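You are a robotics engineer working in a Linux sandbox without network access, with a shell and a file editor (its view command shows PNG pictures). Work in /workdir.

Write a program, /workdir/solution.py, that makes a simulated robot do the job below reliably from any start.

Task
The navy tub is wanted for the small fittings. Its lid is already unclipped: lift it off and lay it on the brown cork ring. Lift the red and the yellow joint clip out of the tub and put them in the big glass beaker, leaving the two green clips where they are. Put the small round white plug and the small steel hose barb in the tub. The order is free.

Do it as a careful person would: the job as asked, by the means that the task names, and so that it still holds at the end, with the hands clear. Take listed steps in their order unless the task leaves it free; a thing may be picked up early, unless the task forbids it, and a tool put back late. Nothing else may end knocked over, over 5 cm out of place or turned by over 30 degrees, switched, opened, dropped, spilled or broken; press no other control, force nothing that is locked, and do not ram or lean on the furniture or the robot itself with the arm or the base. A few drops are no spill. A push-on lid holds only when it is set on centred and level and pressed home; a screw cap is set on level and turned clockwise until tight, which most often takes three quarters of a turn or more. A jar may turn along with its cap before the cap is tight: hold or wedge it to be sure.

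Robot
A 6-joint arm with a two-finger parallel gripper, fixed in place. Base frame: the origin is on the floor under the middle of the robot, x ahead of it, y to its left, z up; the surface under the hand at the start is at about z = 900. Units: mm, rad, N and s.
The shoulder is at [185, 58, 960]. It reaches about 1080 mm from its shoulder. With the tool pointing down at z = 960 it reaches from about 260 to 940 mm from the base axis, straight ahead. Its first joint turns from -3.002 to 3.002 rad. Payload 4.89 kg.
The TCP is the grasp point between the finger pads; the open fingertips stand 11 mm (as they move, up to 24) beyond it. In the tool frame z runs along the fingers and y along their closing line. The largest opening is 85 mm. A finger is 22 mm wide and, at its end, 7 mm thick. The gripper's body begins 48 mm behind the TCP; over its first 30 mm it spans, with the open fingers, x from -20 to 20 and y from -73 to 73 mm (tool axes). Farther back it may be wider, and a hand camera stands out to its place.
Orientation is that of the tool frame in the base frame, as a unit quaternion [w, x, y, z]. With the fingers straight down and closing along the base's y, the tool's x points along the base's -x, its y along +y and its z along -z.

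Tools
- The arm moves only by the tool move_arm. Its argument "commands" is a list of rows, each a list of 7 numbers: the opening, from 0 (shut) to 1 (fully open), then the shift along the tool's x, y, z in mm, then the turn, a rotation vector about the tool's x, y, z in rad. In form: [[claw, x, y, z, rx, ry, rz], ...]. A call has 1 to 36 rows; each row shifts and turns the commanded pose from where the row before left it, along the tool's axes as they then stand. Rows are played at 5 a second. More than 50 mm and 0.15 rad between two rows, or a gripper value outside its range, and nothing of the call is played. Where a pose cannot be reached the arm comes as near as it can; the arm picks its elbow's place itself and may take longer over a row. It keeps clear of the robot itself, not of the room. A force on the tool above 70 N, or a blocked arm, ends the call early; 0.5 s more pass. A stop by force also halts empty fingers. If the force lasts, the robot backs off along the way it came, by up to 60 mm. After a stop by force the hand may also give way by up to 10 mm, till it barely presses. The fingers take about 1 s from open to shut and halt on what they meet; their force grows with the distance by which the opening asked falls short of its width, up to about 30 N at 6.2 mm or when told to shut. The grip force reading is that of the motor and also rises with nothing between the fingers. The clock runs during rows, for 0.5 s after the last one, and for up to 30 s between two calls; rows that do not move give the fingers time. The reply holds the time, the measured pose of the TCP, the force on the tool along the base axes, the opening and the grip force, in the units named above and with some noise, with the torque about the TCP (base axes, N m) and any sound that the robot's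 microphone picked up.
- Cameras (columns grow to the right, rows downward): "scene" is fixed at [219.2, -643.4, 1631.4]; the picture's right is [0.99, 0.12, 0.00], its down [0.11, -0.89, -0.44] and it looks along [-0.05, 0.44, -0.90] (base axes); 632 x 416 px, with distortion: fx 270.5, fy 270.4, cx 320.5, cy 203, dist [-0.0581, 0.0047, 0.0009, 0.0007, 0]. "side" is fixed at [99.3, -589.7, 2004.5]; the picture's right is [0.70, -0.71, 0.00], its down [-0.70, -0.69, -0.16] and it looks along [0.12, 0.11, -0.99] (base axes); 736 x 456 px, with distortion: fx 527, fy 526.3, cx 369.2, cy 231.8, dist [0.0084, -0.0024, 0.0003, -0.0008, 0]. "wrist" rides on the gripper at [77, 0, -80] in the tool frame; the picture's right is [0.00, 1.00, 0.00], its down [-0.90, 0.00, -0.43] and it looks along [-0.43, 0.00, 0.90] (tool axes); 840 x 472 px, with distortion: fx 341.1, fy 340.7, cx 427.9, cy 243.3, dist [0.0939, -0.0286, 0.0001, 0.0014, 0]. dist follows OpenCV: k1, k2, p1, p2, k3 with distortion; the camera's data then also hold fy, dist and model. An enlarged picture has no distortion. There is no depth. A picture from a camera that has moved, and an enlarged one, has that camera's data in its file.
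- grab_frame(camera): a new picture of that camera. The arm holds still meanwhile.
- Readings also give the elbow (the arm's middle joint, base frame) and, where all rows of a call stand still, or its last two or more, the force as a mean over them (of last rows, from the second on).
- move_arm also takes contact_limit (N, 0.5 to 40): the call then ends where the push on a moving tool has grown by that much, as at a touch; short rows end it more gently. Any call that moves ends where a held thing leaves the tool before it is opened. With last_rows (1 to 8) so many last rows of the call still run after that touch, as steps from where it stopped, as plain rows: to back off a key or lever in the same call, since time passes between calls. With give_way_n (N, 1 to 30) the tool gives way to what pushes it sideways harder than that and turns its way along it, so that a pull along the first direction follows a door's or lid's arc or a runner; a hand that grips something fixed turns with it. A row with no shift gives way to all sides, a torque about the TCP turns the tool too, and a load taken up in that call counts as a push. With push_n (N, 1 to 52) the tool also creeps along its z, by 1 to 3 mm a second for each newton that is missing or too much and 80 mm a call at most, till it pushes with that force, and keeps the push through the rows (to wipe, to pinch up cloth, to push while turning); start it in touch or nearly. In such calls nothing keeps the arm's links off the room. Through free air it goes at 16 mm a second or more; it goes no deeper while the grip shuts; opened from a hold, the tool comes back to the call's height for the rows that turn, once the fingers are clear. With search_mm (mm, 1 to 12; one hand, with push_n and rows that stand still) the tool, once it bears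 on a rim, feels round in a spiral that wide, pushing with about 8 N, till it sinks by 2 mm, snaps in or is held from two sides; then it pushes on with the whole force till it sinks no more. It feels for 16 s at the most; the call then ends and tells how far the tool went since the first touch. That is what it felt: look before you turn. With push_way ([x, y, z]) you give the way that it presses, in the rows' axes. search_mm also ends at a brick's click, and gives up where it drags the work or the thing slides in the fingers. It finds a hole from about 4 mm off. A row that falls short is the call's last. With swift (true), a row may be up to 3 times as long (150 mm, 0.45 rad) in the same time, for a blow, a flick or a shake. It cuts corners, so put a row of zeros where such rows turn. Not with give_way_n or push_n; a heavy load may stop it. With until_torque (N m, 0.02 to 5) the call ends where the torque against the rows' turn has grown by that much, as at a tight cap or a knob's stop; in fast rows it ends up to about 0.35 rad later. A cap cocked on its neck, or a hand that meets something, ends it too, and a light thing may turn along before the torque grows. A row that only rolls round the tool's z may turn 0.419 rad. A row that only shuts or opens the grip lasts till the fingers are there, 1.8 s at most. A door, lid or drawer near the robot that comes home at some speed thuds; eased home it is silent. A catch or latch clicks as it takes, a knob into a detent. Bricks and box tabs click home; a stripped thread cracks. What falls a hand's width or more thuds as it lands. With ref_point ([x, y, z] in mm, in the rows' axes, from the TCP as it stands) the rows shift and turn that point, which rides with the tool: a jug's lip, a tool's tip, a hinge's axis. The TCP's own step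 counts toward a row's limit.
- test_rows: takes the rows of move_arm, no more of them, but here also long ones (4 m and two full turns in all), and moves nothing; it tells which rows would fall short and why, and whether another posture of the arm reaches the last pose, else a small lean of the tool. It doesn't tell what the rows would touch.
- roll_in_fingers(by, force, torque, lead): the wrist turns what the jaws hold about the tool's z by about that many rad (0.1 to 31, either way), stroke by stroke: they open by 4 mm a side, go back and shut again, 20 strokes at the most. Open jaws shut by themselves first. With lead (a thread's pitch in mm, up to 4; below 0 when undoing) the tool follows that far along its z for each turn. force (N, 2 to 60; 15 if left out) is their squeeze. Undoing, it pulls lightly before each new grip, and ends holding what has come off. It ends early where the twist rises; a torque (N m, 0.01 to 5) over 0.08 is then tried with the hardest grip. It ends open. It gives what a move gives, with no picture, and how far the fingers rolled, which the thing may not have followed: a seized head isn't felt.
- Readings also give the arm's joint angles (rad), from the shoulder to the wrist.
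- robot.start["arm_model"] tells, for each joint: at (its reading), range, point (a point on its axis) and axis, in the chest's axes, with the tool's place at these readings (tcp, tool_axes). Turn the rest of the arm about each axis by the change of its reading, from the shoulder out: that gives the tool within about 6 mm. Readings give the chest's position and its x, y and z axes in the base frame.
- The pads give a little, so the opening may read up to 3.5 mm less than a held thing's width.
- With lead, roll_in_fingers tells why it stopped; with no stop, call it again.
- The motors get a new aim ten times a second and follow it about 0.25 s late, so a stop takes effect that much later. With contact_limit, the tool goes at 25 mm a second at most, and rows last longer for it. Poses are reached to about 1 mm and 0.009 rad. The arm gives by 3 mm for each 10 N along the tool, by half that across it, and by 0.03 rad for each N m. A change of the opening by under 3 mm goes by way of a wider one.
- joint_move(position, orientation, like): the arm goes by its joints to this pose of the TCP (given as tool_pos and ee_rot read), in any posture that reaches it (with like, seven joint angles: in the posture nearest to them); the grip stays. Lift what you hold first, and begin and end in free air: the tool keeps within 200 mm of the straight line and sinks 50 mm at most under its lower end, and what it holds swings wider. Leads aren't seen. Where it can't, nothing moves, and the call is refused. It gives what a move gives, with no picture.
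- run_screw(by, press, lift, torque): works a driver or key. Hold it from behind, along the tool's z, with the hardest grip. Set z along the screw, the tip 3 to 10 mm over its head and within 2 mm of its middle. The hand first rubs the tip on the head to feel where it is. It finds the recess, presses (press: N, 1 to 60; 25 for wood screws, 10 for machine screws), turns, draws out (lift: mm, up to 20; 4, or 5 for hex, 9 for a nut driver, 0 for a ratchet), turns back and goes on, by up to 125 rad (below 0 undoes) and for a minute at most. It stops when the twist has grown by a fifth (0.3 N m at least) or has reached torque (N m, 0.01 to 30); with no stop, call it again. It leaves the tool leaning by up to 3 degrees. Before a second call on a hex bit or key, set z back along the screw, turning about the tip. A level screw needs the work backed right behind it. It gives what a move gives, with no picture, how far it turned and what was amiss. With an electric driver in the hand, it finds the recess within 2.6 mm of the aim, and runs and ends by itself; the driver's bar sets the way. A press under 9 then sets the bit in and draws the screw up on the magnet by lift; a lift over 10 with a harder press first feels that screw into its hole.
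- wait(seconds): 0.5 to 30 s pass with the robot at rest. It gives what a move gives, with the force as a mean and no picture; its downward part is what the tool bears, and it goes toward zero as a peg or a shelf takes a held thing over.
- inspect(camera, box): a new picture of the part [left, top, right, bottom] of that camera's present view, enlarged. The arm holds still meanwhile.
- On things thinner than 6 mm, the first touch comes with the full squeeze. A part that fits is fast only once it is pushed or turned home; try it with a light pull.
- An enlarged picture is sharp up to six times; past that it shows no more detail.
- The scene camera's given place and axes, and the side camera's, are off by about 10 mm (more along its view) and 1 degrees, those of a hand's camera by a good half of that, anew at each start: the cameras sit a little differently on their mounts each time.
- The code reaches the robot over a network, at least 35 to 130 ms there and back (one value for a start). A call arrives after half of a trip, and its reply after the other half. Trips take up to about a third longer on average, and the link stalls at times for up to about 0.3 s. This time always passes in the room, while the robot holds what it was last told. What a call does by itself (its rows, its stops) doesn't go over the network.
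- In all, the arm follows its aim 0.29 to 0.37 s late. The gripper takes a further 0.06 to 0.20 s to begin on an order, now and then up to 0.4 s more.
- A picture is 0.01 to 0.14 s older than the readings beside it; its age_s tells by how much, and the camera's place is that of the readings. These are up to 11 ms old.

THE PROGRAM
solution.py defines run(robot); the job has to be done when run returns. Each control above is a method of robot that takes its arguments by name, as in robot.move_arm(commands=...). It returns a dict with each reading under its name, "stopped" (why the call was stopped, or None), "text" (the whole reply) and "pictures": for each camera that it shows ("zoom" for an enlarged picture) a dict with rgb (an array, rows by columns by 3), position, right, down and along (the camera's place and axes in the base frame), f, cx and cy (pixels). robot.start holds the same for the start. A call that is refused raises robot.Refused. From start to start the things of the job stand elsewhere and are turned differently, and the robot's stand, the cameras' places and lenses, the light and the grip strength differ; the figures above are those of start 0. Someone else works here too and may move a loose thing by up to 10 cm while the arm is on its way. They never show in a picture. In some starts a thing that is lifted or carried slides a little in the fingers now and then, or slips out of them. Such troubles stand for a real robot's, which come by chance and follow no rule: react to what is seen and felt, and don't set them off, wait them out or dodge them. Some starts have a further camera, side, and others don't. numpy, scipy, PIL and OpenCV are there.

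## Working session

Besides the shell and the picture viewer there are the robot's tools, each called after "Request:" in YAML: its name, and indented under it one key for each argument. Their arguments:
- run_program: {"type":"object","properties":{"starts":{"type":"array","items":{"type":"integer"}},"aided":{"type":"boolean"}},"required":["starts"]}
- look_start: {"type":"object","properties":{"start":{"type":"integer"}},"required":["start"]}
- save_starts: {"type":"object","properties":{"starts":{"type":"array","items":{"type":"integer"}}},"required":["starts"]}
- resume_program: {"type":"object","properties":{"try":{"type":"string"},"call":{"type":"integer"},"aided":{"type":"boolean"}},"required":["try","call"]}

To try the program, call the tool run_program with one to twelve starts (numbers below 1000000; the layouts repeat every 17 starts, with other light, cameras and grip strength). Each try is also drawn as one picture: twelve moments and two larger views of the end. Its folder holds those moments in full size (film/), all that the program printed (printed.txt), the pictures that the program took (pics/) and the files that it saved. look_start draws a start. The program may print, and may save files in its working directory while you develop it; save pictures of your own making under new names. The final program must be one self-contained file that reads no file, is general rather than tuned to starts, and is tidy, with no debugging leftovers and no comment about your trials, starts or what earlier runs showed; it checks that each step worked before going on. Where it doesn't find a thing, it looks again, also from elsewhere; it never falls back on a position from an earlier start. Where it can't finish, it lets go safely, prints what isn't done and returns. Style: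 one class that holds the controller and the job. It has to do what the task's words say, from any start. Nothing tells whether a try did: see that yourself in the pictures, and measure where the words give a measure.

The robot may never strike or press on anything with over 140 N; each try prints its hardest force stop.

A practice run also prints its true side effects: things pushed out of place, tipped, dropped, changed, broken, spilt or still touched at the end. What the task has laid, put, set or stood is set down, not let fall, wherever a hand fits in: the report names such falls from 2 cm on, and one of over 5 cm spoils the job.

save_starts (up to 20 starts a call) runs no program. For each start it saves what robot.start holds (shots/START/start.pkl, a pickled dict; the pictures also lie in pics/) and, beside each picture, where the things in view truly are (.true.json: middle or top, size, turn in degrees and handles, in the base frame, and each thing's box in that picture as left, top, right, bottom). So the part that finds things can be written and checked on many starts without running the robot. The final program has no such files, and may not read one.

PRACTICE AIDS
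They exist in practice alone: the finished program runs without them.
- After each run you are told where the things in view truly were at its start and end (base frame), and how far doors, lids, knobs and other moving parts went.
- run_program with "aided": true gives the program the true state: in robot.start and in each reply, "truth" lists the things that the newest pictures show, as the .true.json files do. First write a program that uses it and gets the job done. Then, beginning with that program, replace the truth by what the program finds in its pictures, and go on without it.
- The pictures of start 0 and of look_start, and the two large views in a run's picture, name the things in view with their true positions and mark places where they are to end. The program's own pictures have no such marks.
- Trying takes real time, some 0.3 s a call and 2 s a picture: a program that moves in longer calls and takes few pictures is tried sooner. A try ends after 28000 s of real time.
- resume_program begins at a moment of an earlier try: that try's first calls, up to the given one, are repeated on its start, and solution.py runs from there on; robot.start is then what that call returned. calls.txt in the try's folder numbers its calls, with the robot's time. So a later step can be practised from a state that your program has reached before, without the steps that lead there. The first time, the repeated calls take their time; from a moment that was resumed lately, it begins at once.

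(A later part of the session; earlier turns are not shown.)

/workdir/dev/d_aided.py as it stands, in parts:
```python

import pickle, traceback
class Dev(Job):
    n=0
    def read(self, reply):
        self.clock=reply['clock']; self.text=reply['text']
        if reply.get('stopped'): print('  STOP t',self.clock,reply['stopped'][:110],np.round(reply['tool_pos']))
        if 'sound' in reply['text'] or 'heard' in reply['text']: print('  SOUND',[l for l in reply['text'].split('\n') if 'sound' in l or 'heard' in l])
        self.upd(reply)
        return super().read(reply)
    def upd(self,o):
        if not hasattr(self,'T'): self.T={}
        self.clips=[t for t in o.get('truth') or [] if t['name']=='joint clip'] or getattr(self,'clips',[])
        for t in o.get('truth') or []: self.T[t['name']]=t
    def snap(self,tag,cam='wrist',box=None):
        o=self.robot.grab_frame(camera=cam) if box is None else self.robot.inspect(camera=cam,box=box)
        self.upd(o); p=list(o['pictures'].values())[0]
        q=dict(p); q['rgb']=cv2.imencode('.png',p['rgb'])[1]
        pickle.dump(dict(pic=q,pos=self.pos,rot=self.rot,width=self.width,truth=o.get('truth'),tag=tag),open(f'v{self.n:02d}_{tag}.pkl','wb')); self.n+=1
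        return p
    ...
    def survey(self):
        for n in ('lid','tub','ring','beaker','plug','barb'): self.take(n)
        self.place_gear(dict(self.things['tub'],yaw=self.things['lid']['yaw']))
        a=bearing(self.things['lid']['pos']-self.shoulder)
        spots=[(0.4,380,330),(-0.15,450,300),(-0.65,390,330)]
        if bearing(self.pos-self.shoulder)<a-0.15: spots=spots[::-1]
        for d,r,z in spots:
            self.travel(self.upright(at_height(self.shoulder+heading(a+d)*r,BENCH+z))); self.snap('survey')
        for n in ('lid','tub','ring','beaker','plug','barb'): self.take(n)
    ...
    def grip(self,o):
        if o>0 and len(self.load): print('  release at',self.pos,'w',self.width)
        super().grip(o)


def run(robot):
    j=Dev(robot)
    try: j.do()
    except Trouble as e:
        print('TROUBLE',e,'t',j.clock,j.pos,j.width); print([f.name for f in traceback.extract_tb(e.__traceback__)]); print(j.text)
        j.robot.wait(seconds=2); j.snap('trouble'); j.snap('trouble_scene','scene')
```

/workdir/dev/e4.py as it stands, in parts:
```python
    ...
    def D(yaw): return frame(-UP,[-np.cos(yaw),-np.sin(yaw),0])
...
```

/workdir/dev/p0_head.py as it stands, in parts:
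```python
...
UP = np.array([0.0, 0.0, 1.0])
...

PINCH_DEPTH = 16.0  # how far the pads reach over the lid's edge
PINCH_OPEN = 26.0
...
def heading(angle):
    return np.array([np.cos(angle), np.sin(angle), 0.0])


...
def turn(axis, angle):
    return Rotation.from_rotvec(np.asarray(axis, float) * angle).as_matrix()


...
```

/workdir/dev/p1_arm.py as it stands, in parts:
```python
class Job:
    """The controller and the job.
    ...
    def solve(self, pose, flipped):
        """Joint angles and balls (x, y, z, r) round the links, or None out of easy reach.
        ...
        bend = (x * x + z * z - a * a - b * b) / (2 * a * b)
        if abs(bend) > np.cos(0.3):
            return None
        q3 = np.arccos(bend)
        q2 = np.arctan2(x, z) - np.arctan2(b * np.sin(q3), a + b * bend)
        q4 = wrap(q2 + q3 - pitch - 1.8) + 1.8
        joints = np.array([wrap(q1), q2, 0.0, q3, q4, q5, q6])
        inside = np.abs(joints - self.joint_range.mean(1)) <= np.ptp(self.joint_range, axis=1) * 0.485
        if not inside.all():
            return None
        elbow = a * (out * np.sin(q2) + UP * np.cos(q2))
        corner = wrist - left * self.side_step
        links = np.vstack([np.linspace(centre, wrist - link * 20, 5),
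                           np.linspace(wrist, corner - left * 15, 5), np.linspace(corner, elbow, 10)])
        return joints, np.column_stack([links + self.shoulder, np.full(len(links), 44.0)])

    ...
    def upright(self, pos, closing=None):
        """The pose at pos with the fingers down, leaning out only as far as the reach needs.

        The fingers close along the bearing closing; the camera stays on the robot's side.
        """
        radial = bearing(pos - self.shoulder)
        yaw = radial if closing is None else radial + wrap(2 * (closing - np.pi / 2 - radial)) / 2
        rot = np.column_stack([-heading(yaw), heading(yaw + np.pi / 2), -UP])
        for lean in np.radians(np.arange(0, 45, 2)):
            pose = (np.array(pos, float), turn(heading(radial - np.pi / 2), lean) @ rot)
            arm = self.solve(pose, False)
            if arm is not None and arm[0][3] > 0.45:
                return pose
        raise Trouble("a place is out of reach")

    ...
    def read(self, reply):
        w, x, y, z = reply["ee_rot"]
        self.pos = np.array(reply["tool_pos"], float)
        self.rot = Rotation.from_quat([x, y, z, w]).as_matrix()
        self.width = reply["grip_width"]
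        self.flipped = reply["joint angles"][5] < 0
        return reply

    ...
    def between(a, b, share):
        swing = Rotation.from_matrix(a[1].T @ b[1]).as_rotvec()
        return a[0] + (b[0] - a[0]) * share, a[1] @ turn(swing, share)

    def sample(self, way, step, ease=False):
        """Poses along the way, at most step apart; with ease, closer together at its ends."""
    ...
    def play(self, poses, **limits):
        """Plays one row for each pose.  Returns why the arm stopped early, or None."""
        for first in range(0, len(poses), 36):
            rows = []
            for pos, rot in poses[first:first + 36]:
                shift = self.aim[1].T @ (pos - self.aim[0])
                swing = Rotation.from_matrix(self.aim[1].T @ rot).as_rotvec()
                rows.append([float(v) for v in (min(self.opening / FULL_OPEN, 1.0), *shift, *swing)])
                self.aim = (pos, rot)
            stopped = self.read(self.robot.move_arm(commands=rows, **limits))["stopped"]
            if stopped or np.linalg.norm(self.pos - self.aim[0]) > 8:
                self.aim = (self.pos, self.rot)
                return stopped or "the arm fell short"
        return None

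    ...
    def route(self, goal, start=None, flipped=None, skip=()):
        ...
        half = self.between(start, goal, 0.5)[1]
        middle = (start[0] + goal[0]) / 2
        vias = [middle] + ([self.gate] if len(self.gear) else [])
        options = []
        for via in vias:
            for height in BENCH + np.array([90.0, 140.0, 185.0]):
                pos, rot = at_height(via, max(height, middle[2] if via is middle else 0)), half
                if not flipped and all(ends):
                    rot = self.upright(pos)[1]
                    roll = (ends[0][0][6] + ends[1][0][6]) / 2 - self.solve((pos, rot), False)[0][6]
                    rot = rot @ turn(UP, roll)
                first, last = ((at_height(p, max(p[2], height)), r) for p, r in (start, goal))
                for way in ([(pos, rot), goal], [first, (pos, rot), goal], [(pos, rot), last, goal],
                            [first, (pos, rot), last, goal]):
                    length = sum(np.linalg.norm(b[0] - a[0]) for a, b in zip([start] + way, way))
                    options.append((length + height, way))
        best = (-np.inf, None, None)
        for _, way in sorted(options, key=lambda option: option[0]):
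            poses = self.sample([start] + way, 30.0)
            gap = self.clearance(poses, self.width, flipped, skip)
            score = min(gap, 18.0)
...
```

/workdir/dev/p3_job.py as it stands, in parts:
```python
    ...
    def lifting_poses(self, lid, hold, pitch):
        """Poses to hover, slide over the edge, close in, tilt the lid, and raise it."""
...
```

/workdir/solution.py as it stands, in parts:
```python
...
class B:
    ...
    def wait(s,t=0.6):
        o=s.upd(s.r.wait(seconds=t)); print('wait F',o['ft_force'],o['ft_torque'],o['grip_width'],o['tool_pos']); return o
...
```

Request:
run_program:
  starts: [6]
  aided: true

```text
start 6: the program crashed; ended at 4 s after 31 calls; force stops 0; side effects: none; picture: runs/009_start6/film.png
truly, at the start (base frame, mm): navy tub lid middle [597.0, -618.0, 943.0], turned -135.0 degrees; cork ring middle [504.0, -514.0, 915.0], turned 45.0 degrees; big beaker middle [287.0, -518.0, 960.0], turned 80.0 degrees; white blanking plug middle [351.0, -421.0, 910.0], turned 23.0 degrees; navy clip tub middle [613.0, -631.0, 920.0], turned -132.0 degrees; steel hose barb middle [417.0, -284.0, 913.0], turned 48.0 degrees; yellow vent valve middle [713.0, -355.0, 1259.0], turned to 0.0 degrees (shut 0.0, open 90.0); red vacuum valve middle [782.0, -357.0, 1268.0], turned to 0.0 degrees (shut 0.0, open 90.0); marker pen middle [580.0, -325.0, 909.0], turned -110.0 degrees
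truly, at the end (base frame, mm): navy tub lid middle [597.0, -618.0, 943.0], turned -135.0 degrees; cork ring middle [504.0, -514.0, 915.0], turned 45.0 degrees; big beaker middle [287.0, -518.0, 960.0], turned 80.0 degrees; white blanking plug middle [351.0, -421.0, 910.0], turned 23.0 degrees; navy clip tub middle [613.0, -631.0, 920.0], turned -132.0 degrees; steel hose barb middle [417.0, -284.0, 913.0], turned 48.0 degrees; marker pen middle [580.0, -325.0, 909.0], turned -110.0 degrees; yellow vent valve middle [713.0, -355.0, 1259.0], turned to 0.0 degrees (shut 0.0, open 90.0); used paper wipe middle [758.0, -249.0, 911.0], its own corners [[812.0, -234.0, 900.0], [813.0, -257.0, 914.0], [707.0, -260.0, 927.0], [704.0, -240.0, 900.0]], 34% lying open; red vacuum valve middle [782.0, -357.0, 1268.0], turned to 0.0 degrees (shut 0.0, open 90.0); lab towel middle [685.0, -48.0, 903.0], its own corners [[486.0, -86.0, 901.0], [491.0, -88.0, 903.0], [495.0, -82.0, 904.0], [498.0, -79.0, 906.0]], 27% lying open
truly, parts that move: yellow vent valve turns from 0 (shut) to 90 (open) degrees: 0 at the start, 0 to 0 on the way, 0 at the end; red vacuum valve turns from 0 (shut) to 90 (open) degrees: 0 at the start, 0 to 0 on the way, 0 at the end
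 the robot's body;
1150 750 -1.84 [-2.02  0.65  0.68] would fall short: row 32, 33, 34, 35, 36 (row 32: the arm would meet the robot's body; sho
1220 330 -1.16 [-1.58 -0.42  1.7 ] would fall short: row 15, 16, 17, 18, 19, 20, 21, 22, 23, 24, 25, 26, 27, 28, 29, 30, 31, 
1220 400 -1.44 [-1.78 -0.25  1.59] would fall short: row 22, 23, 24, 25, 26, 27, 28, 29, 30, 31, 32, 33, 34, 35, 36 (row 22: 
1220 480 -1.64 [-1.92 -0.05  1.43] would fall short: row 27, 28, 29, 30, 31, 32, 33, 34, 35, 36 (row 27: the arm would meet t
1220 600 -1.76 [-1.99  0.25  1.09] would fall short: row 30, 31, 32, 33, 34, 35, 36 (row 30: the arm would meet the robot's b
1220 750 -1.96 [-2.14  0.8   0.23] would fall short: row 35, 36 (row 35: the arm would meet the robot's body; short by 6.0 mm
1300 330 -0.88 [-1.3  -0.35  1.44] would fall short: row 8, 9, 10, 11, 12, 13, 14, 15, 16, 17, 18, 19, 20, 21, 22, 23, 24, 25
1300 400 -1.16 [-1.5  -0.19  1.32] would fall short: row 15, 16, 17, 18, 19, 20, 21, 22, 23, 24, 25, 26, 27, 28, 29, 30, 31, 
1300 480 -1.44 [-1.72  0.    1.15] would fall short: row 22, 23, 24, 25, 26, 27, 28, 29, 30, 31, 32, 33, 34, 35, 36 (row 22: 
1300 600 -1.72 [-1.95  0.33  0.77] would fall short: row 29, 30, 31, 32, 33, 34, 35, 36 (row 29: the arm would meet the robot
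Traceback (most recent call last):
  File "solution.py", line 90, in run
    P,R=way[int(m.group(1))-1]; q=ik(P,R); print(z,r,round(-0.6-0.04*(int(m.group(1))-1),2),np.round(q,2)[[0,1,3]],t[:90].replace('\n',' '))
                                                                                            ~~~~~~~~^^^^^
TypeError: unsupported operand type(s) for *: 'NoneType' and 'float'
```

```bash
cd /workdir; grep -E '^[0-9]+ [0-9]+' runs/009_start6/printed.txt | cut -c1-45; grep -h -o "row [0-9]*: [a-z' ]*" runs/009_start6/printed.txt | sed 's/row [0-9]*//' | sort | uniq -c;  python3 - <<'E'
import pickle,numpy as np,cv2
ims=[cv2.resize(pickle.load(open(f'/workdir/shots/{i}/start.pkl','rb'))['pictures'][c]['rgb'][:,:,::-1],(700,450)) for i,c in ((7,'side'),(12,'scene'),(5,'side'),(3,'side'))]
cv2.imwrite('/workdir/dev/t.png',(255*(np.vstack([np.hstack(ims[:2]),np.hstack(ims[2:])])/255)**0.6).astype(np.uint8))
E
```

```text
950 330 -1.52 [-1.94 -0.37  2.37] would fall 
950 400 -1.56 [-1.9  -0.16  2.23] would fall 
950 480 -1.76 [-2.04  0.05  2.04] would fall 
950 600 -1.72 [-1.95  0.32  1.71] would fall 
950 750 -1.84 [-2.02  0.66  1.18] would fall 
1010 330 -1.52 [-1.94 -0.44  2.25] would fall
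1010 400 -1.52 [-1.86 -0.23  2.11] would fall
1010 480 -1.76 [-2.04 -0.02  1.94] would fall
1010 600 -1.72 [-1.95  0.26  1.61] would fall
1010 750 -1.84 [-2.02  0.63  1.08] would fall
1090 330 -1.52 [-1.94 -0.46  2.06] would fall
1090 400 -1.52 [-1.86 -0.27  1.94] would fall
1090 480 -1.76 [-2.04 -0.06  1.77] would fall
1090 600 -1.76 [-1.99  0.23  1.45] would fall
1090 750 -1.84 [-2.02  0.62  0.88] would fall
1150 330 -1.52 [-1.94 -0.46  1.9 ] would fall
1150 400 -1.52 [-1.86 -0.27  1.79] would fall
1150 480 -1.76 [-2.04 -0.07  1.62] would fall
1150 600 -1.8 [-2.03  0.22  1.31] would fall 
1150 750 -1.84 [-2.02  0.65  0.68] would fall
1220 330 -1.16 [-1.58 -0.42  1.7 ] would fall
1220 400 -1.44 [-1.78 -0.25  1.59] would fall
1220 480 -1.64 [-1.92 -0.05  1.43] would fall
1220 600 -1.76 [-1.99  0.25  1.09] would fall
1220 750 -1.96 [-2.14  0.8   0.23] would fall
1300 330 -0.88 [-1.3  -0.35  1.44] would fall
1300 400 -1.16 [-1.5  -0.19  1.32] would fall
1300 480 -1.44 [-1.72  0.    1.15] would fall
1300 600 -1.72 [-1.95  0.33  0.77] would fall
      2 : 
      7 : the arm 
      1 : the arm woul
      1 : the arm would meet t
      3 : the arm would meet the robot
      6 : the arm would meet the robot's b
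      6 : the arm would meet the robot's body
```

View /workdir/dev/t.png

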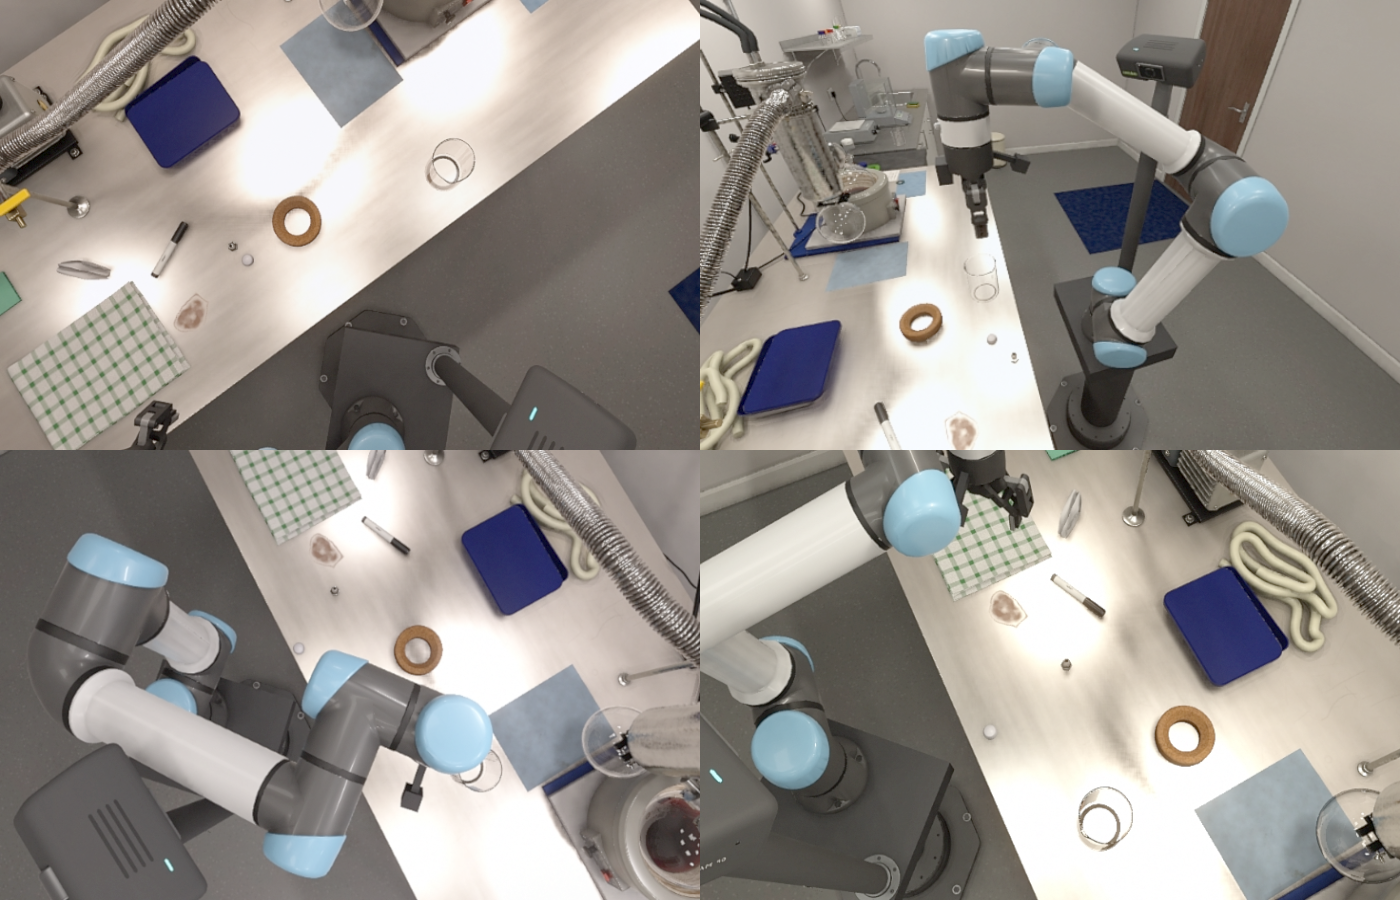

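```bash
cd /workdir
cat > dev/mast.py <<'E'
import pickle,re
exec(open('dev/p0_head.py').read()+open('dev/p1_arm.py').read())
class R: start=pickle.load(open('shots/6/start.pkl','rb'))
j=Job(R); D=[]
for l in open('runs/009_start6/printed.txt'):
    m=re.match(r'(\d+) (\d+) (-[\d.]+) \[',l)
    if m:
        z,r,a=map(float,m.groups()); a+=0.02
        s=j.solve((np.array([60+r*np.cos(a),r*np.sin(a),z]),np.column_stack([-heading(a),heading(a+np.pi/2),-UP])),False)
        if s: D.append((z,r,s[1][:,:3]))
lo=[d for d in D if d[0]<=1150]
f=lambda p:[np.linalg.norm(d[2][:,:2]-p[:2],axis=1).min()-p[2] for d in lo]
o=optimize.least_squares(f,[-80,-190,70.]); print(o.x,np.round(o.fun))
hi=[d for d in D if d[0]>1150]
f=lambda p:[np.linalg.norm(d[2]-p[:3],axis=1).min()-p[3] for d in hi]
o=optimize.least_squares(lambda p:np.r_[f(p),0.1*(p-[-70,-190,1570,170.])],[-70,-190,1570,170.]); print(o.x,np.round(o.fun))
E
python3 dev/mast.py
```

```text
[-1993.37522455   770.02851196  2192.24509155] [ 1.  3. -9. 12.  4.  1.  2. -9. 11.  4.  1. -0. -9.  2.  1. -0. -9. -5.]
[-172.92581947  -25.40558137 1379.10306568  229.77456208] [  5.  -5. -17.   7.   1.   5.   4. -10.  16. -19.   6.]
```

```bash
cd /workdir; python3 - <<'E'
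s=open('dev/p1_arm.py').read()
s=s.replace("""        if not inside.all():
            return None
""","""        if not inside.all() or joints[0] < MAST_STOP[int(x > 330)]:
            return None
""")
s=s.replace("""        return joints, np.column_stack([links + self.shoulder, np.full(len(links), 44.0)])""","""        links += self.shoulder
        if np.linalg.norm(links - HEAD[:3], axis=1).min() < HEAD[3]:
            return None
        return joints, np.column_stack([links, np.full(len(links), 44.0)])""")
s=s.replace("""            pose = (np.array(pos, float), turn(heading(radial - np.pi / 2), lean) @ rot)
            arm = self.solve(pose, False)
            if arm is not None and arm[0][3] > 0.45:
                return pose
""","""            for axis in (radial - np.pi / 2, radial + np.pi):
                pose = (np.array(pos, float), turn(heading(axis), lean) @ rot)
                arm = self.solve(pose, False)
                if arm is not None and arm[0][3] > 0.45:
                    return pose
""").replace("leaning out only as far as the reach needs","leaning only as far as the reach needs")
s=s.replace("""            stopped = self.read(self.robot.move_arm(commands=rows, **limits))["stopped"]
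            if stopped or np.linalg.norm(self.pos - self.aim[0]) > 8:""","""            reply = self.read(self.robot.move_arm(commands=rows, **limits))
            stopped = reply["stopped"]
            if stopped or "out of reach" in reply["text"] or np.linalg.norm(self.pos - self.aim[0]) > 8:""")
s=s.replace("""                    rot = self.upright(pos)[1]
                    roll""","""                    try:
                        rot = self.upright(pos)[1]
                    except Trouble:
                        continue
                    roll""")
open('dev/p1_arm.py','w').write(s)
s=open('dev/p0_head.py').read()
s=s.replace("PINCH_DEPTH =","""# The robot's own mast stops the first joint (wrist drawn in, wrist far out); its head is a ball.
MAST_STOP = (-1.83, -1.915)
HEAD = (-70.0, -200.0, 1570.0, 188.0)

PINCH_DEPTH =""")
open('dev/p0_head.py','w').write(s)
s=open('dev/d_aided.py').read()
s=s.replace("spots=[(0.4,380,330),(-0.15,450,300),(-0.65,390,330)]","spots=[(0.4,380,330),(-0.1,450,290),(-0.55,430,280)]")
open('dev/d_aided.py','w').write(s)
E
cat dev/p0_head.py dev/p1_arm.py dev/p3_job.py dev/d_aided.py > solution.py
```

```text
(no output)
```

Request:
run_program:
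  starts: [6]
  aided: true

```text
start 6: the program ran to its end; ended at 30 s after 18 calls; force stops 0; side effects: navy tub/cap is still touched; picture: runs/010_start6/film.png
truly, at the start (base frame, mm): navy tub lid middle [597.0, -618.0, 943.0], turned -135.0 degrees; cork ring middle [504.0, -514.0, 915.0], turned 45.0 degrees; big beaker middle [287.0, -518.0, 960.0], turned 80.0 degrees; white blanking plug middle [351.0, -421.0, 910.0], turned 23.0 degrees; navy clip tub middle [613.0, -631.0, 920.0], turned -132.0 degrees; steel hose barb middle [417.0, -284.0, 913.0], turned 48.0 degrees; yellow vent valve middle [713.0, -355.0, 1259.0], turned to 0.0 degrees (shut 0.0, open 90.0); red vacuum valve middle [782.0, -357.0, 1268.0], turned to 0.0 degrees (shut 0.0, open 90.0); marker pen middle [580.0, -325.0, 909.0], turned -110.0 degrees
truly, at the end (base frame, mm): navy tub lid middle [591.0, -619.0, 949.0], turned -137.0 degrees; cork ring middle [504.0, -514.0, 915.0], turned 45.0 degrees; big beaker middle [287.0, -518.0, 960.0], turned 80.0 degrees; white blanking plug middle [351.0, -421.0, 910.0], turned 23.0 degrees; navy clip tub middle [613.0, -631.0, 920.0], turned -132.0 degrees; steel hose barb middle [417.0, -284.0, 913.0], turned 48.0 degrees; marker pen middle [580.0, -325.0, 909.0], turned -110.0 degrees; glass-fibre rope middle [746.0, -714.0, 920.0]; used paper wipe middle [758.0, -249.0, 911.0], its own corners [[812.0, -234.0, 900.0], [813.0, -257.0, 914.0], [707.0, -260.0, 927.0], [704.0, -240.0, 900.0]], 34% lying open; yellow vent valve middle [713.0, -355.0, 1259.0], turned to 0.0 degrees (shut 0.0, open 90.0); red vacuum valve middle [782.0, -357.0, 1268.0], turned to 0.0 degrees (shut 0.0, open 90.0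); blue shop towel middle [272.0, -807.0, 900.0], its own corners [[248.0, -657.0, 901.0], [122.0, -793.0, 900.0], [297.0, -956.0, 900.0], [423.0, -821.0, 900.0]], 100% lying open
truly, parts that move: yellow vent valve turns from 0 (shut) to 90 (open) degrees: 0 at the start, 0 to 0 on the way, 0 at the end; red vacuum valve turns from 0 (shut) to 90 (open) degrees: 0 at the start, 0 to 0 on the way, 0 at the end; black joint clamp turns from 0 (shut) to 100 (open) degrees: 0 at the start, 0 to 0 on the way, 0 at the end; joint clamp lock screw turns from 0 (shut) to 180 (open) degrees: 0 at the start, 0 to 0 on the way, 0 at the end; hose flange clamp wing nut turns from 0 (shut) to 180 (open) degrees: -0 at the start, -0 to -0 on the way, -0 at the end
  lift plan [72.   -0.42  1.  ] 23
  STOP t 27.7 stopped in row 8: the held thing left the tool; the commanded pose is now the measured one [ 591. -505.  959.]
TROUBLE stopped in row 8: the held thing left the tool; the commanded pose is now the measured one t 27.7 [ 590.8 -505.3  958.6] 21.6
['run', 'do', 'lift_lid', 'move']
clock: 27.7
tool_pos: [590.8, -505.3, 958.6]
ee_rot: [0.635, 0.749, 0.165, 0.089]
ft_force: [0.2, 0.8, -0.2]
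ft_torque: [0.02, 0.0, 0.01]
grip_width: 21.6
gripper_force: 0.8
joint angles: [-0.819, 0.524, 0.0, 1.67, 0.431, -1.96, -1.574]
elbow: [209.4, -150.2, 1325.7]
joints allow a turn about the tool's z of: [4.538, -1.396]
chest position: [0.1, 0.1, 960.0]
chest axes: [[1.0, 0.0, 0.0], [0.0, 1.0, 0.0], [0.0, 0.0, 1.0]]
stopped in row 8: the held thing left the tool; the commanded pose is now the measured one
```

```bash
cd /workdir; cat runs/010_start6/calls.txt | tail -9; cat > dev/vt.py <<'E'
import sys,pickle,cv2,numpy as np,os
# vt.py cols width pkl...
cols,w=int(sys.argv[1]),int(sys.argv[2]); ims=[]
for f in sys.argv[3:]:
    d=pickle.load(open(f,'rb')); im=cv2.imdecode(d['pic']['rgb'],1)[:,:,::-1]
    h=int(im.shape[0]*w/im.shape[1]); im=cv2.resize(im,(w,h),interpolation=cv2.INTER_AREA if w<im.shape[1] else cv2.INTER_CUBIC)
    cv2.putText(im,f.replace('runs/','')[:-4],(4,14),0,0.45,(0,255,0),1); ims.append(im)
rows=[]
for i in range(0,len(ims),cols):
    r=ims[i:i+cols]; H=max(a.shape[0] for a in r)
    r=[np.pad(a,((0,H-a.shape[0]),(0,0),(0,0))) for a in r]; r+= [np.zeros((H,w,3),np.uint8)]*(cols-len(r)); rows.append(np.hstack(r))
cv2.imwrite('/workdir/dev/t.png',np.vstack(rows))
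E
python3 dev/vt.py 2 700 runs/010_start6/v*.pkl
```

```text
10 18.6 s move_arm
11 18.7 s grab_frame
12 20.4 s move_arm
13 23.6 s move_arm
14 25.7 s move_arm
15 27.7 s move_arm
16 30.2 s wait
17 30.3 s grab_frame
18 30.4 s grab_frame
```

View /workdir/dev/t.png

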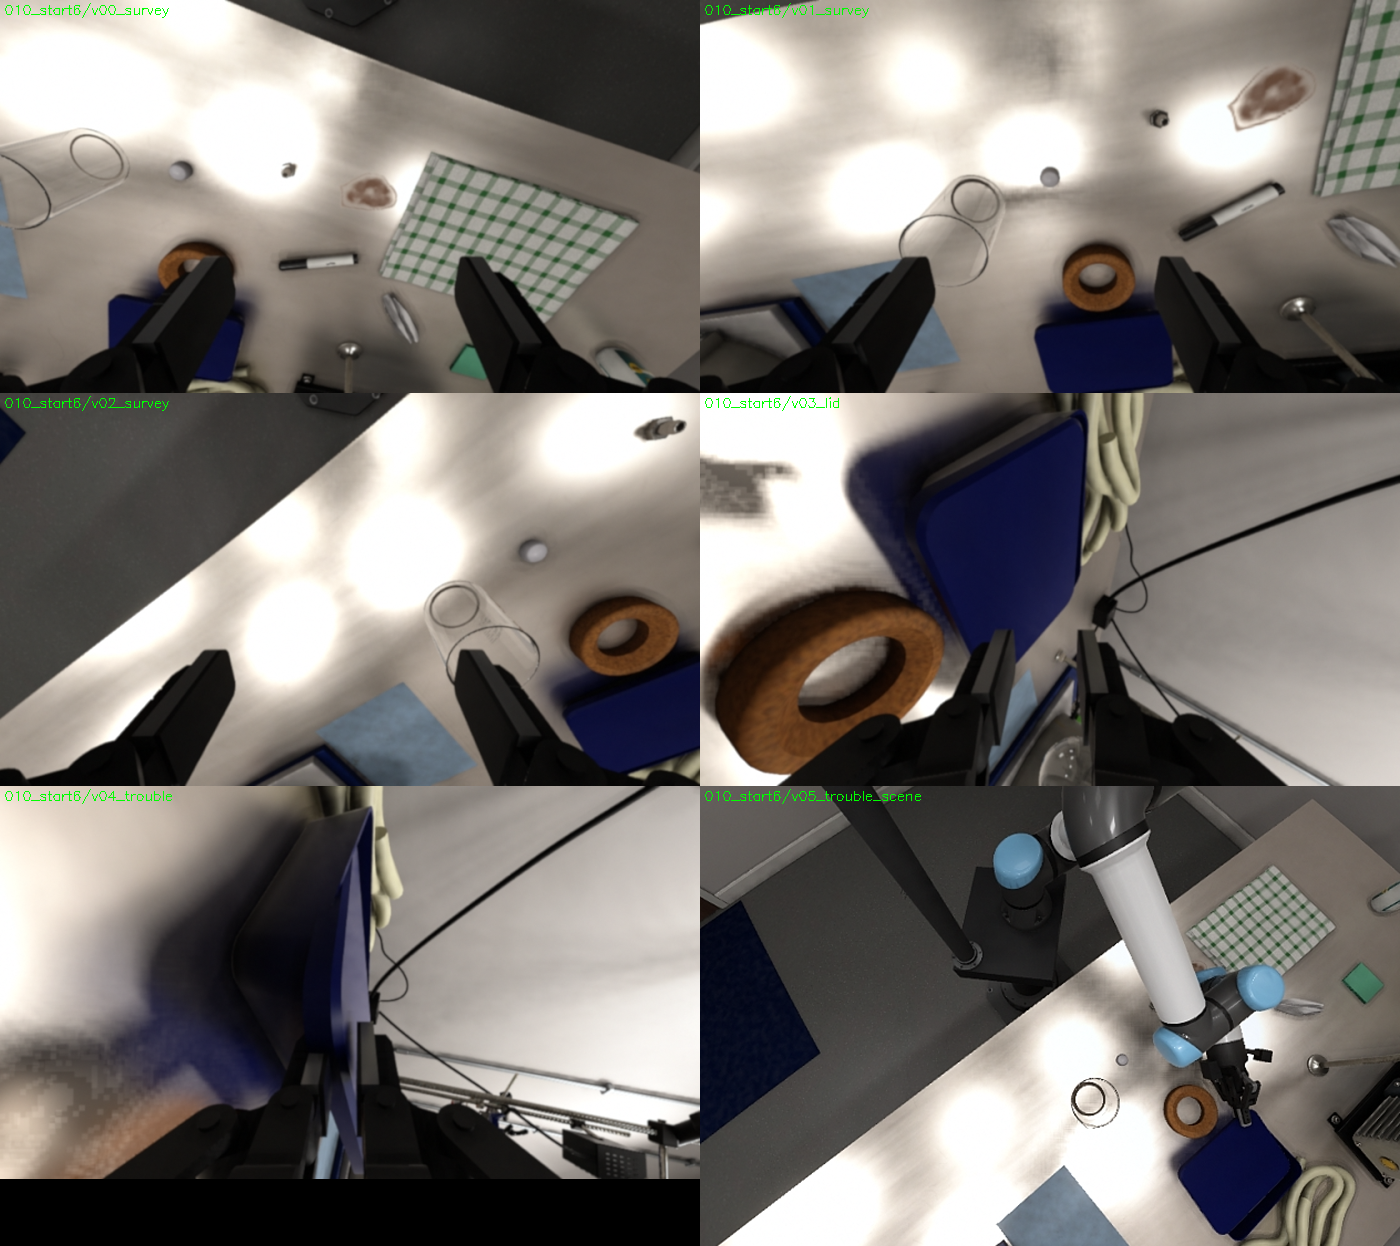

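```bash
cd /workdir; python3 - <<'E'
s=open('dev/d_aided.py').read()
s=s.replace("import pickle, traceback\n","""import pickle, traceback, builtins, sys
LOG=open('log.txt','w')
def print(*a): builtins.print(*a,file=LOG,flush=True)
""")
s=s.replace("        self.upd(reply)\n        return","""        print('.',self.clock,sys._getframe(2).f_code.co_name,sys._getframe(3).f_code.co_name,np.round(reply['tool_pos']),'ask',getattr(self,'opening',0),'w',reply['grip_width'],'gf',reply['gripper_force'],'F',reply['ft_force'])
        self.upd(reply)
        return""")
s=s.replace("j.robot.wait(seconds=2); j.snap('trouble'); j.snap('trouble_scene','scene')","builtins.print('TROUBLE',e); j.snap('trouble'); j.read(j.robot.wait(seconds=2)); j.snap('trouble'); j.snap('trouble_scene','scene'); print(j.T['navy tub lid'],j.clips)")
open('dev/d_aided.py','w').write(s)
E
cat dev/p0_head.py dev/p1_arm.py dev/p3_job.py dev/d_aided.py > solution.py
```

```text
(no output)
```

Request:
run_program:
  starts: [6,0,1,7]
  aided: true

```text
start 6: the program ran to its end; ended at 30 s after 19 calls; force stops 0; side effects: navy tub/cap is still touched; picture: runs/011_start6/film.png
truly, at the start (base frame, mm): navy tub lid middle [597.0, -618.0, 943.0], turned -135.0 degrees; cork ring middle [504.0, -514.0, 915.0], turned 45.0 degrees; big beaker middle [287.0, -518.0, 960.0], turned 80.0 degrees; white blanking plug middle [351.0, -421.0, 910.0], turned 23.0 degrees; navy clip tub middle [613.0, -631.0, 920.0], turned -132.0 degrees; steel hose barb middle [417.0, -284.0, 913.0], turned 48.0 degrees; yellow vent valve middle [713.0, -355.0, 1259.0], turned to 0.0 degrees (shut 0.0, open 90.0); red vacuum valve middle [782.0, -357.0, 1268.0], turned to 0.0 degrees (shut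 0.0, open 90.0); marker pen middle [580.0, -325.0, 909.0], turned -110.0 degrees
truly, at the end (base frame, mm): navy tub lid middle [598.0, -619.0, 948.0], turned -135.0 degrees; cork ring middle [504.0, -514.0, 915.0], turned 45.0 degrees; big beaker middle [287.0, -518.0, 960.0], turned 80.0 degrees; white blanking plug middle [351.0, -421.0, 910.0], turned 23.0 degrees; navy clip tub middle [613.0, -631.0, 920.0], turned -132.0 degrees; steel hose barb middle [417.0, -284.0, 913.0], turned 48.0 degrees; marker pen middle [580.0, -325.0, 909.0], turned -110.0 degrees; glass-fibre rope middle [746.0, -714.0, 920.0]; used paper wipe middle [758.0, -249.0, 911.0], its own corners [[812.0, -234.0, 900.0], [813.0, -257.0, 914.0], [707.0, -260.0, 927.0], [704.0, -240.0, 900.0]], 34% lying open; yellow vent valve middle [713.0, -355.0, 1259.0], turned to 0.0 degrees (shut 0.0, open 90.0); red vacuum valve middle [782.0, -357.0, 1268.0], turned to 0.0 degrees (shut 0.0, open 90.0); blue shop towel middle [272.0, -807.0, 900.0], its own corners [[248.0, -657.0, 901.0], [122.0, -793.0, 900.0], [297.0, -956.0, 900.0], [423.0, -821.0, 900.0]], 100% lying open
truly, parts that move: yellow vent valve turns from 0 (shut) to 90 (open) degrees: 0 at the start, 0 to 0 on the way, 0 at the end; red vacuum valve turns from 0 (shut) to 90 (open) degrees: 0 at the start, 0 to 0 on the way, 0 at the end; black joint clamp turns from 0 (shut) to 100 (open) degrees: 0 at the start, 0 to 0 on the way, 0 at the end; joint clamp lock screw turns from 0 (shut) to 180 (open) degrees: 0 at the start, 0 to 0 on the way, 0 at the end; hose flange clamp wing nut turns from 0 (shut) to 180 (open) degrees: -0 at the start, -0 to -0 on the way, -0 at the end
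TROUBLE stopped in row 7: the held thing left the tool; the commanded pose is now the measured one

start 0: the program ran to its end; ended at 30 s after 19 calls; force stops 0; side effects: navy tub/cap is still touched; picture: runs/011_start0/film.png
truly, at the start (base frame, mm): navy tub lid middle [597.0, -618.0, 943.0], turned -135.0 degrees; cork ring middle [506.0, -481.0, 915.0], turned -70.0 degrees; big beaker middle [19.0, -651.0, 960.0], turned 29.0 degrees; white blanking plug middle [91.0, -479.0, 910.0], turned -92.0 degrees; navy clip tub middle [613.0, -631.0, 920.0], turned -132.0 degrees; steel hose barb middle [252.0, -423.0, 913.0], turned -101.0 degrees; yellow vent valve middle [713.0, -355.0, 1259.0], turned to 0.0 degrees (shut 0.0, open 90.0); red vacuum valve middle [782.0, -357.0, 1268.0], turned to 0.0 degrees (shut 0.0, open 90.0)
truly, at the end (base frame, mm): navy tub lid middle [592.0, -625.0, 945.0], turned -137.0 degrees; cork ring middle [506.0, -481.0, 915.0], turned -70.0 degrees; big beaker middle [19.0, -651.0, 960.0], turned 29.0 degrees; white blanking plug middle [91.0, -479.0, 910.0], turned -92.0 degrees; navy clip tub middle [613.0, -631.0, 920.0], turned -132.0 degrees; steel hose barb middle [252.0, -423.0, 913.0], turned -101.0 degrees; marker pen middle [580.0, -325.0, 909.0], turned -110.0 degrees; glass-fibre rope middle [746.0, -714.0, 920.0]; blue shop towel middle [272.0, -807.0, 900.0], its own corners [[248.0, -657.0, 901.0], [122.0, -793.0, 900.0], [297.0, -956.0, 900.0], [423.0, -821.0, 900.0]], 100% lying open; receiving flask middle [265.0, -891.0, 1059.0], turned -135.0 degrees; used paper wipe middle [758.0, -249.0, 911.0], its own corners [[812.0, -234.0, 900.0], [813.0, -257.0, 914.0],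 [707.0, -260.0, 927.0], [704.0, -240.0, 900.0]], 34% lying open; yellow vent valve middle [713.0, -355.0, 1259.0], turned to 0.0 degrees (shut 0.0, open 90.0); black joint clamp middle [241.0, -863.0, 1133.0], turned to 0.0 degrees (shut 0.0, open 100.0)
truly, parts that move: yellow vent valve turns from 0 (shut) to 90 (open) degrees: 0 at the start, 0 to 0 on the way, 0 at the end; red vacuum valve turns from 0 (shut) to 90 (open) degrees: 0 at the start, 0 to 0 on the way, 0 at the end; black joint clamp turns from 0 (shut) to 100 (open) degrees: 0 at the start, 0 to 0 on the way, 0 at the end; joint clamp lock screw turns from 0 (shut) to 180 (open) degrees: 0 at the start, 0 to 0 on the way, 0 at the end; hose flange clamp wing nut turns from 0 (shut) to 180 (open) degrees: -0 at the start, -0 to -0 on the way, -0 at the end
TROUBLE stopped in row 7: the held thing left the tool; the commanded pose is now the measured one

start 1: the program ran to its end; ended at 34 s after 19 calls; force stops 0; side effects: navy tub/cap is still touched; picture: runs/011_start1/film.png
truly, at the start (base frame, mm): navy tub lid middle [561.0, -582.0, 943.0], turned -135.0 degrees; cork ring middle [463.0, -418.0, 915.0], turned 54.0 degrees; big beaker middle [133.0, -523.0, 960.0], turned -43.0 degrees; white blanking plug middle [371.0, -243.0, 910.0], turned 172.0 degrees; navy clip tub middle [578.0, -596.0, 920.0], turned -132.0 degrees; steel hose barb middle [270.0, -409.0, 913.0], turned 71.0 degrees; receiving flask middle [229.0, -856.0, 1059.0], turned -135.0 degrees; blue shop towel middle [237.0, -771.0, 900.0], its own corners [[212.0, -622.0, 901.0], [86.0, -757.0, 900.0], [262.0, -921.0, 900.0], [388.0, -786.0, 900.0]], 100% lying open
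truly, at the end (base frame, mm): navy tub lid middle [562.0, -583.0, 948.0], turned -135.0 degrees; cork ring middle [463.0, -418.0, 915.0], turned 54.0 degrees; big beaker middle [133.0, -523.0, 960.0], turned -43.0 degrees; white blanking plug middle [371.0, -243.0, 910.0], turned 172.0 degrees; navy clip tub middle [578.0, -596.0, 920.0], turned -132.0 degrees; steel hose barb middle [270.0, -409.0, 913.0], turned 71.0 degrees; marker pen middle [545.0, -290.0, 909.0], turned -110.0 degrees; glass-fibre rope middle [711.0, -678.0, 920.0]; blue shop towel middle [237.0, -771.0, 900.0], its own corners [[212.0, -622.0, 901.0], [86.0, -757.0, 900.0], [262.0, -921.0, 900.0], [388.0, -786.0, 900.0]], 100% lying open; receiving flask middle [229.0, -856.0, 1059.0], turned -135.0 degrees; used paper wipe middle [723.0, -214.0, 911.0], its own corners [[777.0, -199.0, 900.0], [778.0, -221.0, 914.0], [672.0, -224.0, 927.0], [668.0, -204.0, 900.0]], 34% lying open; yellow vent valve middle [677.0, -320.0, 1259.0], turned to 0.0 degrees (shut 0.0, open 90.0)
truly, parts that move: yellow vent valve turns from 0 (shut) to 90 (open) degrees: 0 at the start, 0 to 0 on the way, 0 at the end; red vacuum valve turns from 0 (shut) to 90 (open) degrees: 0 at the start, 0 to 0 on the way, 0 at the end
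TROUBLE stopped in row 7: the held thing left the tool; the commanded pose is now the measured one

start 7: the program ran to its end; ended at 30 s after 19 calls; force stops 0; side effects: navy tub/cap is still touched; picture: runs/011_start7/film.png
truly, at the start (base frame, mm): navy tub lid middle [597.0, -618.0, 943.0], turned -135.0 degrees; cork ring middle [309.0, -433.0, 915.0], turned -20.0 degrees; big beaker middle [-1.0, -597.0, 960.0], turned -90.0 degrees; white blanking plug middle [405.0, -332.0, 910.0], turned 24.0 degrees; navy clip tub middle [613.0, -631.0, 920.0], turned -132.0 degrees; steel hose barb middle [443.0, -356.0, 913.0], turned -51.0 degrees; yellow vent valve middle [713.0, -355.0, 1259.0], turned to 0.0 degrees (shut 0.0, open 90.0)
truly, at the end (base frame, mm): navy tub lid middle [598.0, -620.0, 948.0], turned -135.0 degrees; cork ring middle [309.0, -433.0, 915.0], turned -20.0 degrees; big beaker middle [-1.0, -597.0, 960.0], turned -90.0 degrees; white blanking plug middle [405.0, -332.0, 910.0], turned 24.0 degrees; navy clip tub middle [613.0, -631.0, 920.0], turned -132.0 degrees; steel hose barb middle [443.0, -356.0, 913.0], turned -51.0 degrees; marker pen middle [580.0, -325.0, 909.0], turned -110.0 degrees; glass-fibre rope middle [746.0, -714.0, 920.0]; blue shop towel middle [272.0, -807.0, 900.0], its own corners [[248.0, -657.0, 901.0], [122.0, -793.0, 900.0], [297.0, -956.0, 900.0], [423.0, -821.0, 900.0]], 100% lying open; used paper wipe middle [758.0, -249.0, 911.0], its own corners [[812.0, -234.0, 900.0], [813.0, -257.0, 914.0], [707.0, -260.0, 927.0], [704.0, -240.0, 900.0]], 34% lying open; yellow vent valve middle [713.0, -355.0, 1259.0], turned to 0.0 degrees (shut 0.0, open 90.0); receiving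 flask middle [265.0, -891.0, 1059.0], turned -135.0 degrees; red vacuum valve middle [782.0, -357.0, 1268.0], turned to 0.0 degrees (shut 0.0, open 90.0)
truly, parts that move: yellow vent valve turns from 0 (shut) to 90 (open) degrees: 0 at the start, 0 to 0 on the way, 0 at the end; red vacuum valve turns from 0 (shut) to 90 (open) degrees: 0 at the start, 0 to 0 on the way, 0 at the end; black joint clamp turns from 0 (shut) to 100 (open) degrees: 0 at the start, 0 to 0 on the way, 0 at the end; joint clamp lock screw turns from 0 (shut) to 180 (open) degrees: 0 at the start, 0 to 0 on the way, 0 at the end; hose flange clamp wing nut turns from 0 (shut) to 180 (open) degrees: -0 at the start, -0 to -0 on the way, -0 at the end
TROUBLE stopped in row 7: the held thing left the tool; the commanded pose is now the measured one
```

```bash
cd /workdir; for s in 6 0 7; do grep -E '^\.|lift' runs/011_start$s/log.txt | tail -5 | cut -c1-150; done; python3 dev/vt.py 3 500 runs/011_start{0,7}/v0[456]*.pkl
```

```text
. 23.4 feel lift_lid [ 593. -507.  950.] ask 26.0 w 26.4 gf 0.1 F [0.1, 0.0, 0.5]
. 25.6 move lift_lid [ 593. -506.  950.] ask 15 w 15.8 gf 0.4 F [0.8, 0.1, -0.1]
. 27.5 move lift_lid [ 591. -505.  956.] ask 9 w 22.8 gf 0.9 F [0.1, 0.4, -0.5]
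['run', 'do', 'lift_lid', 'move']
. 30.1 <module> _run_code [ 591. -505.  956.] ask 9 w 8.7 gf 0.1 F [0.2, 0.5, -0.2]
. 23.0 feel lift_lid [ 516. -584.  949.] ask 26.0 w 26.4 gf 0.1 F [0.1, 0.4, -0.7]
. 25.1 move lift_lid [ 515. -583.  950.] ask 15 w 15.2 gf 0.6 F [-0.3, 0.3, -0.3]
. 27.1 move lift_lid [ 514. -582.  958.] ask 9 w 9.0 gf 0.0 F [0.1, 0.3, 0.2]
['run', 'do', 'lift_lid', 'move']
. 29.8 <module> _run_code [ 514. -582.  958.] ask 9 w 9.0 gf 0.0 F [-1.1, -0.3, -0.4]
. 23.2 feel lift_lid [ 539. -560.  949.] ask 26.0 w 26.1 gf 0.0 F [0.4, 0.3, 1.7]
. 25.2 move lift_lid [ 538. -559.  951.] ask 15 w 14.9 gf 0.1 F [-0.1, -1.1, -0.1]
. 27.1 move lift_lid [ 538. -559.  957.] ask 9 w 22.8 gf 0.8 F [-0.3, 0.0, -0.7]
['run', 'do', 'lift_lid', 'move']
. 29.9 <module> _run_code [ 538. -559.  957.] ask 9 w 8.8 gf 0.7 F [-0.2, 0.0, 0.3]
```

```bash
cd /workdir; cat > dev/d_exp.py <<'E'

def run(robot):
    j=Dev(robot); j.opening=15
    lid=dict(pos=np.array([597,-618,940.]),yaw=-np.pi/4)
    hold=eval(HOLD)
    _, before, around, closed, tilted, raised = j.lifting_poses(lid, hold, np.radians(23))
    j.aim=closed
    j.opening=9
    for k in range(1,7):
        j.play([j.between(closed,tilted,k/6)]); j.snap('x','scene'); print(j.T['navy tub lid'])
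    j.grip(0); j.snap('x','scene'); print(j.T['navy tub lid'])
    j.play(j.sample([j.aim,raised],12)); j.snap('x','scene'); print(j.T['navy tub lid'])
E
grep 'lift plan' runs/011_start7/log.txt; echo 'HOLD="(0,0,1)"' >> dev/d_exp.py; cat dev/p0_head.py dev/p1_arm.py dev/p3_job.py dev/d_aided.py dev/d_exp.py > solution.py; sed -n 12,16p runs/011_start7/calls.txt
```

```text
  lift plan [ 0. -0.  1.] 23
12 20.1 s move_arm
13 23.2 s move_arm
14 25.2 s move_arm
15 27.1 s move_arm
16 27.2 s grab_frame
```

Request:
resume_program:
  try: "011_start7"
  call: 14
  aided: true

```text
start 7: the program ran to its end; ended at 37 s after 16 calls; force stops 0; side effects: navy tub/cap is still touched; picture: runs/012_start7/film.png
truly, at the start (base frame, mm): navy tub lid middle [597.0, -618.0, 943.0], turned -135.0 degrees; cork ring middle [309.0, -433.0, 915.0], turned -20.0 degrees; big beaker middle [-1.0, -597.0, 960.0], turned -90.0 degrees; white blanking plug middle [405.0, -332.0, 910.0], turned 24.0 degrees; navy clip tub middle [613.0, -631.0, 920.0], turned -132.0 degrees; steel hose barb middle [443.0, -356.0, 913.0], turned -51.0 degrees; yellow vent valve middle [713.0, -355.0, 1259.0], turned to 0.0 degrees (shut 0.0, open 90.0)
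truly, at the end (base frame, mm): navy tub lid middle [593.0, -625.0, 1001.0], turned -137.0 degrees; cork ring middle [309.0, -433.0, 915.0], turned -20.0 degrees; joint clip middle [613.0, -657.0, 913.0], turned 5.0 degrees; big beaker middle [-1.0, -597.0, 960.0], turned -90.0 degrees; joint clip middle [615.0, -602.0, 913.0], turned -65.0 degrees; white blanking plug middle [405.0, -332.0, 910.0], turned 24.0 degrees; navy clip tub middle [613.0, -631.0, 920.0], turned -132.0 degrees; steel hose barb middle [443.0, -356.0, 913.0], turned -51.0 degrees; joint clip middle [555.0, -659.0, 913.0], turned 75.0 degrees; joint clip middle [671.0, -604.0, 913.0], turned -135.0 degrees; marker pen middle [580.0, -325.0, 909.0], turned -110.0 degrees; glass-fibre rope middle [746.0, -714.0, 920.0]; yellow vent valve middle [713.0, -355.0, 1259.0], turned to 0.0 degrees (shut 0.0, open 90.0); blue shop towel middle [272.0, -807.0, 900.0], its own corners [[248.0, -657.0, 901.0], [122.0, -793.0, 900.0], [297.0, -956.0, 900.0], [423.0, -821.0, 900.0]], 100% lying open; used paper wipe middle [758.0, -249.0, 911.0], its own corners [[812.0, -234.0, 900.0], [813.0, -257.0, 914.0], [707.0, -260.0, 927.0], [704.0, -240.0, 900.0]], 34% lying open; red vacuum valve middle [782.0, -357.0, 1268.0], turned to 0.0 degrees (shut 0.0, open 90.0)
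truly, parts that move: yellow vent valve turns from 0 (shut) to 90 (open) degrees: 0 at the start, 0 to 0 on the way, 0 at the end; red vacuum valve turns from 0 (shut) to 90 (open) degrees: 0 at the start, 0 to 0 on the way, 0 at the end; black joint clamp turns from 0 (shut) to 100 (open) degrees: 0 at the start, 0 to 0 on the way, 0 at the end; joint clamp lock screw turns from 0 (shut) to 180 (open) degrees: 0 at the start, 0 to 0 on the way, 0 at the end; hose flange clamp wing nut turns from 0 (shut) to 180 (open) degrees: -0 at the start, -0 to -0 on the way, -0 at the end
```

```bash
cd /workdir; cut -c1-190 runs/012_start7/log.txt | sed "s/'name.*'centre'//; s/'size[^]]*]//; s/'box.*//"
```

```text
. 25.2 run <module> [ 538. -559.  951.] ask 0 w 14.8 gf 0.0 F [-1.1, 0.1, -0.7]
. 26.8 run <module> [ 538. -559.  953.] ask 9 w 10.4 gf 11.0 F [0.6, 0.2, 0.7]
{: [598.0, -619.0, 945.0], , 'yaw': -135.0, 'tilt': 2, 'foot_top_z': [940.0, 951.0]}
  STOP t 28.7 stopped in row 1: the held thing left the tool; the commanded pose is now the measured one [ 537. -558.  954.]
. 28.7 run <module> [ 537. -558.  954.] ask 9 w 9.1 gf 1.2 F [0.6, 0.0, 0.2]
{: [598.0, -620.0, 946.0], , 'yaw': -135.0, 'tilt': 3, 'foot_top_z': [939.0, 953.0]}
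. 29.9 run <module> [ 537. -558.  955.] ask 9 w 8.8 gf 0.0 F [0.3, -0.3, 0.3]
{: [598.0, -620.0, 947.0], , 'yaw': -135.0, 'tilt': 3, 'foot_top_z': [938.0, 955.0]}
. 30.9 run <module> [ 538. -557.  957.] ask 9 w 8.8 gf 0.3 F [-0.1, 0.3, -0.5]
{: [599.0, -620.0, 948.0], , 'yaw': -136.0, 'tilt': 4, 'foot_top_z': [938.0, 957.0]}
. 32.0 run <module> [ 536. -558.  958.] ask 9 w 8.8 gf 0.0 F [0.4, 0.0, -0.1]
{: [598.0, -620.0, 948.0], , 'yaw': -135.0, 'tilt': 5, 'foot_top_z': [938.0, 958.0]}
. 33.2 run <module> [ 536. -557.  961.] ask 9 w 8.8 gf 0.4 F [0.0, 0.3, -0.4]
{: [592.0, -624.0, 946.0], , 'yaw': -136.0, 'tilt': 12, 'foot_top_z': [917.0, 976.0]}
. 34.7 grip grip [ 536. -557.  961.] ask 0.0 w 5.5 gf 23.4 F [-0.2, 0.9, 0.4]
{: [593.0, -624.0, 951.0], , 'yaw': -137.0, 'tilt': 6, 'foot_top_z': [938.0, 963.0]}
. 36.6 run <module> [ 536. -557. 1009.] ask 0.0 w 5.5 gf 22.8 F [0.5, -0.3, 0.0]
{: [593.0, -625.0, 1001.0], , 'yaw': -137.0, 'tilt': 5, 'foot_top_z': [990.0, 1011.0]}
```

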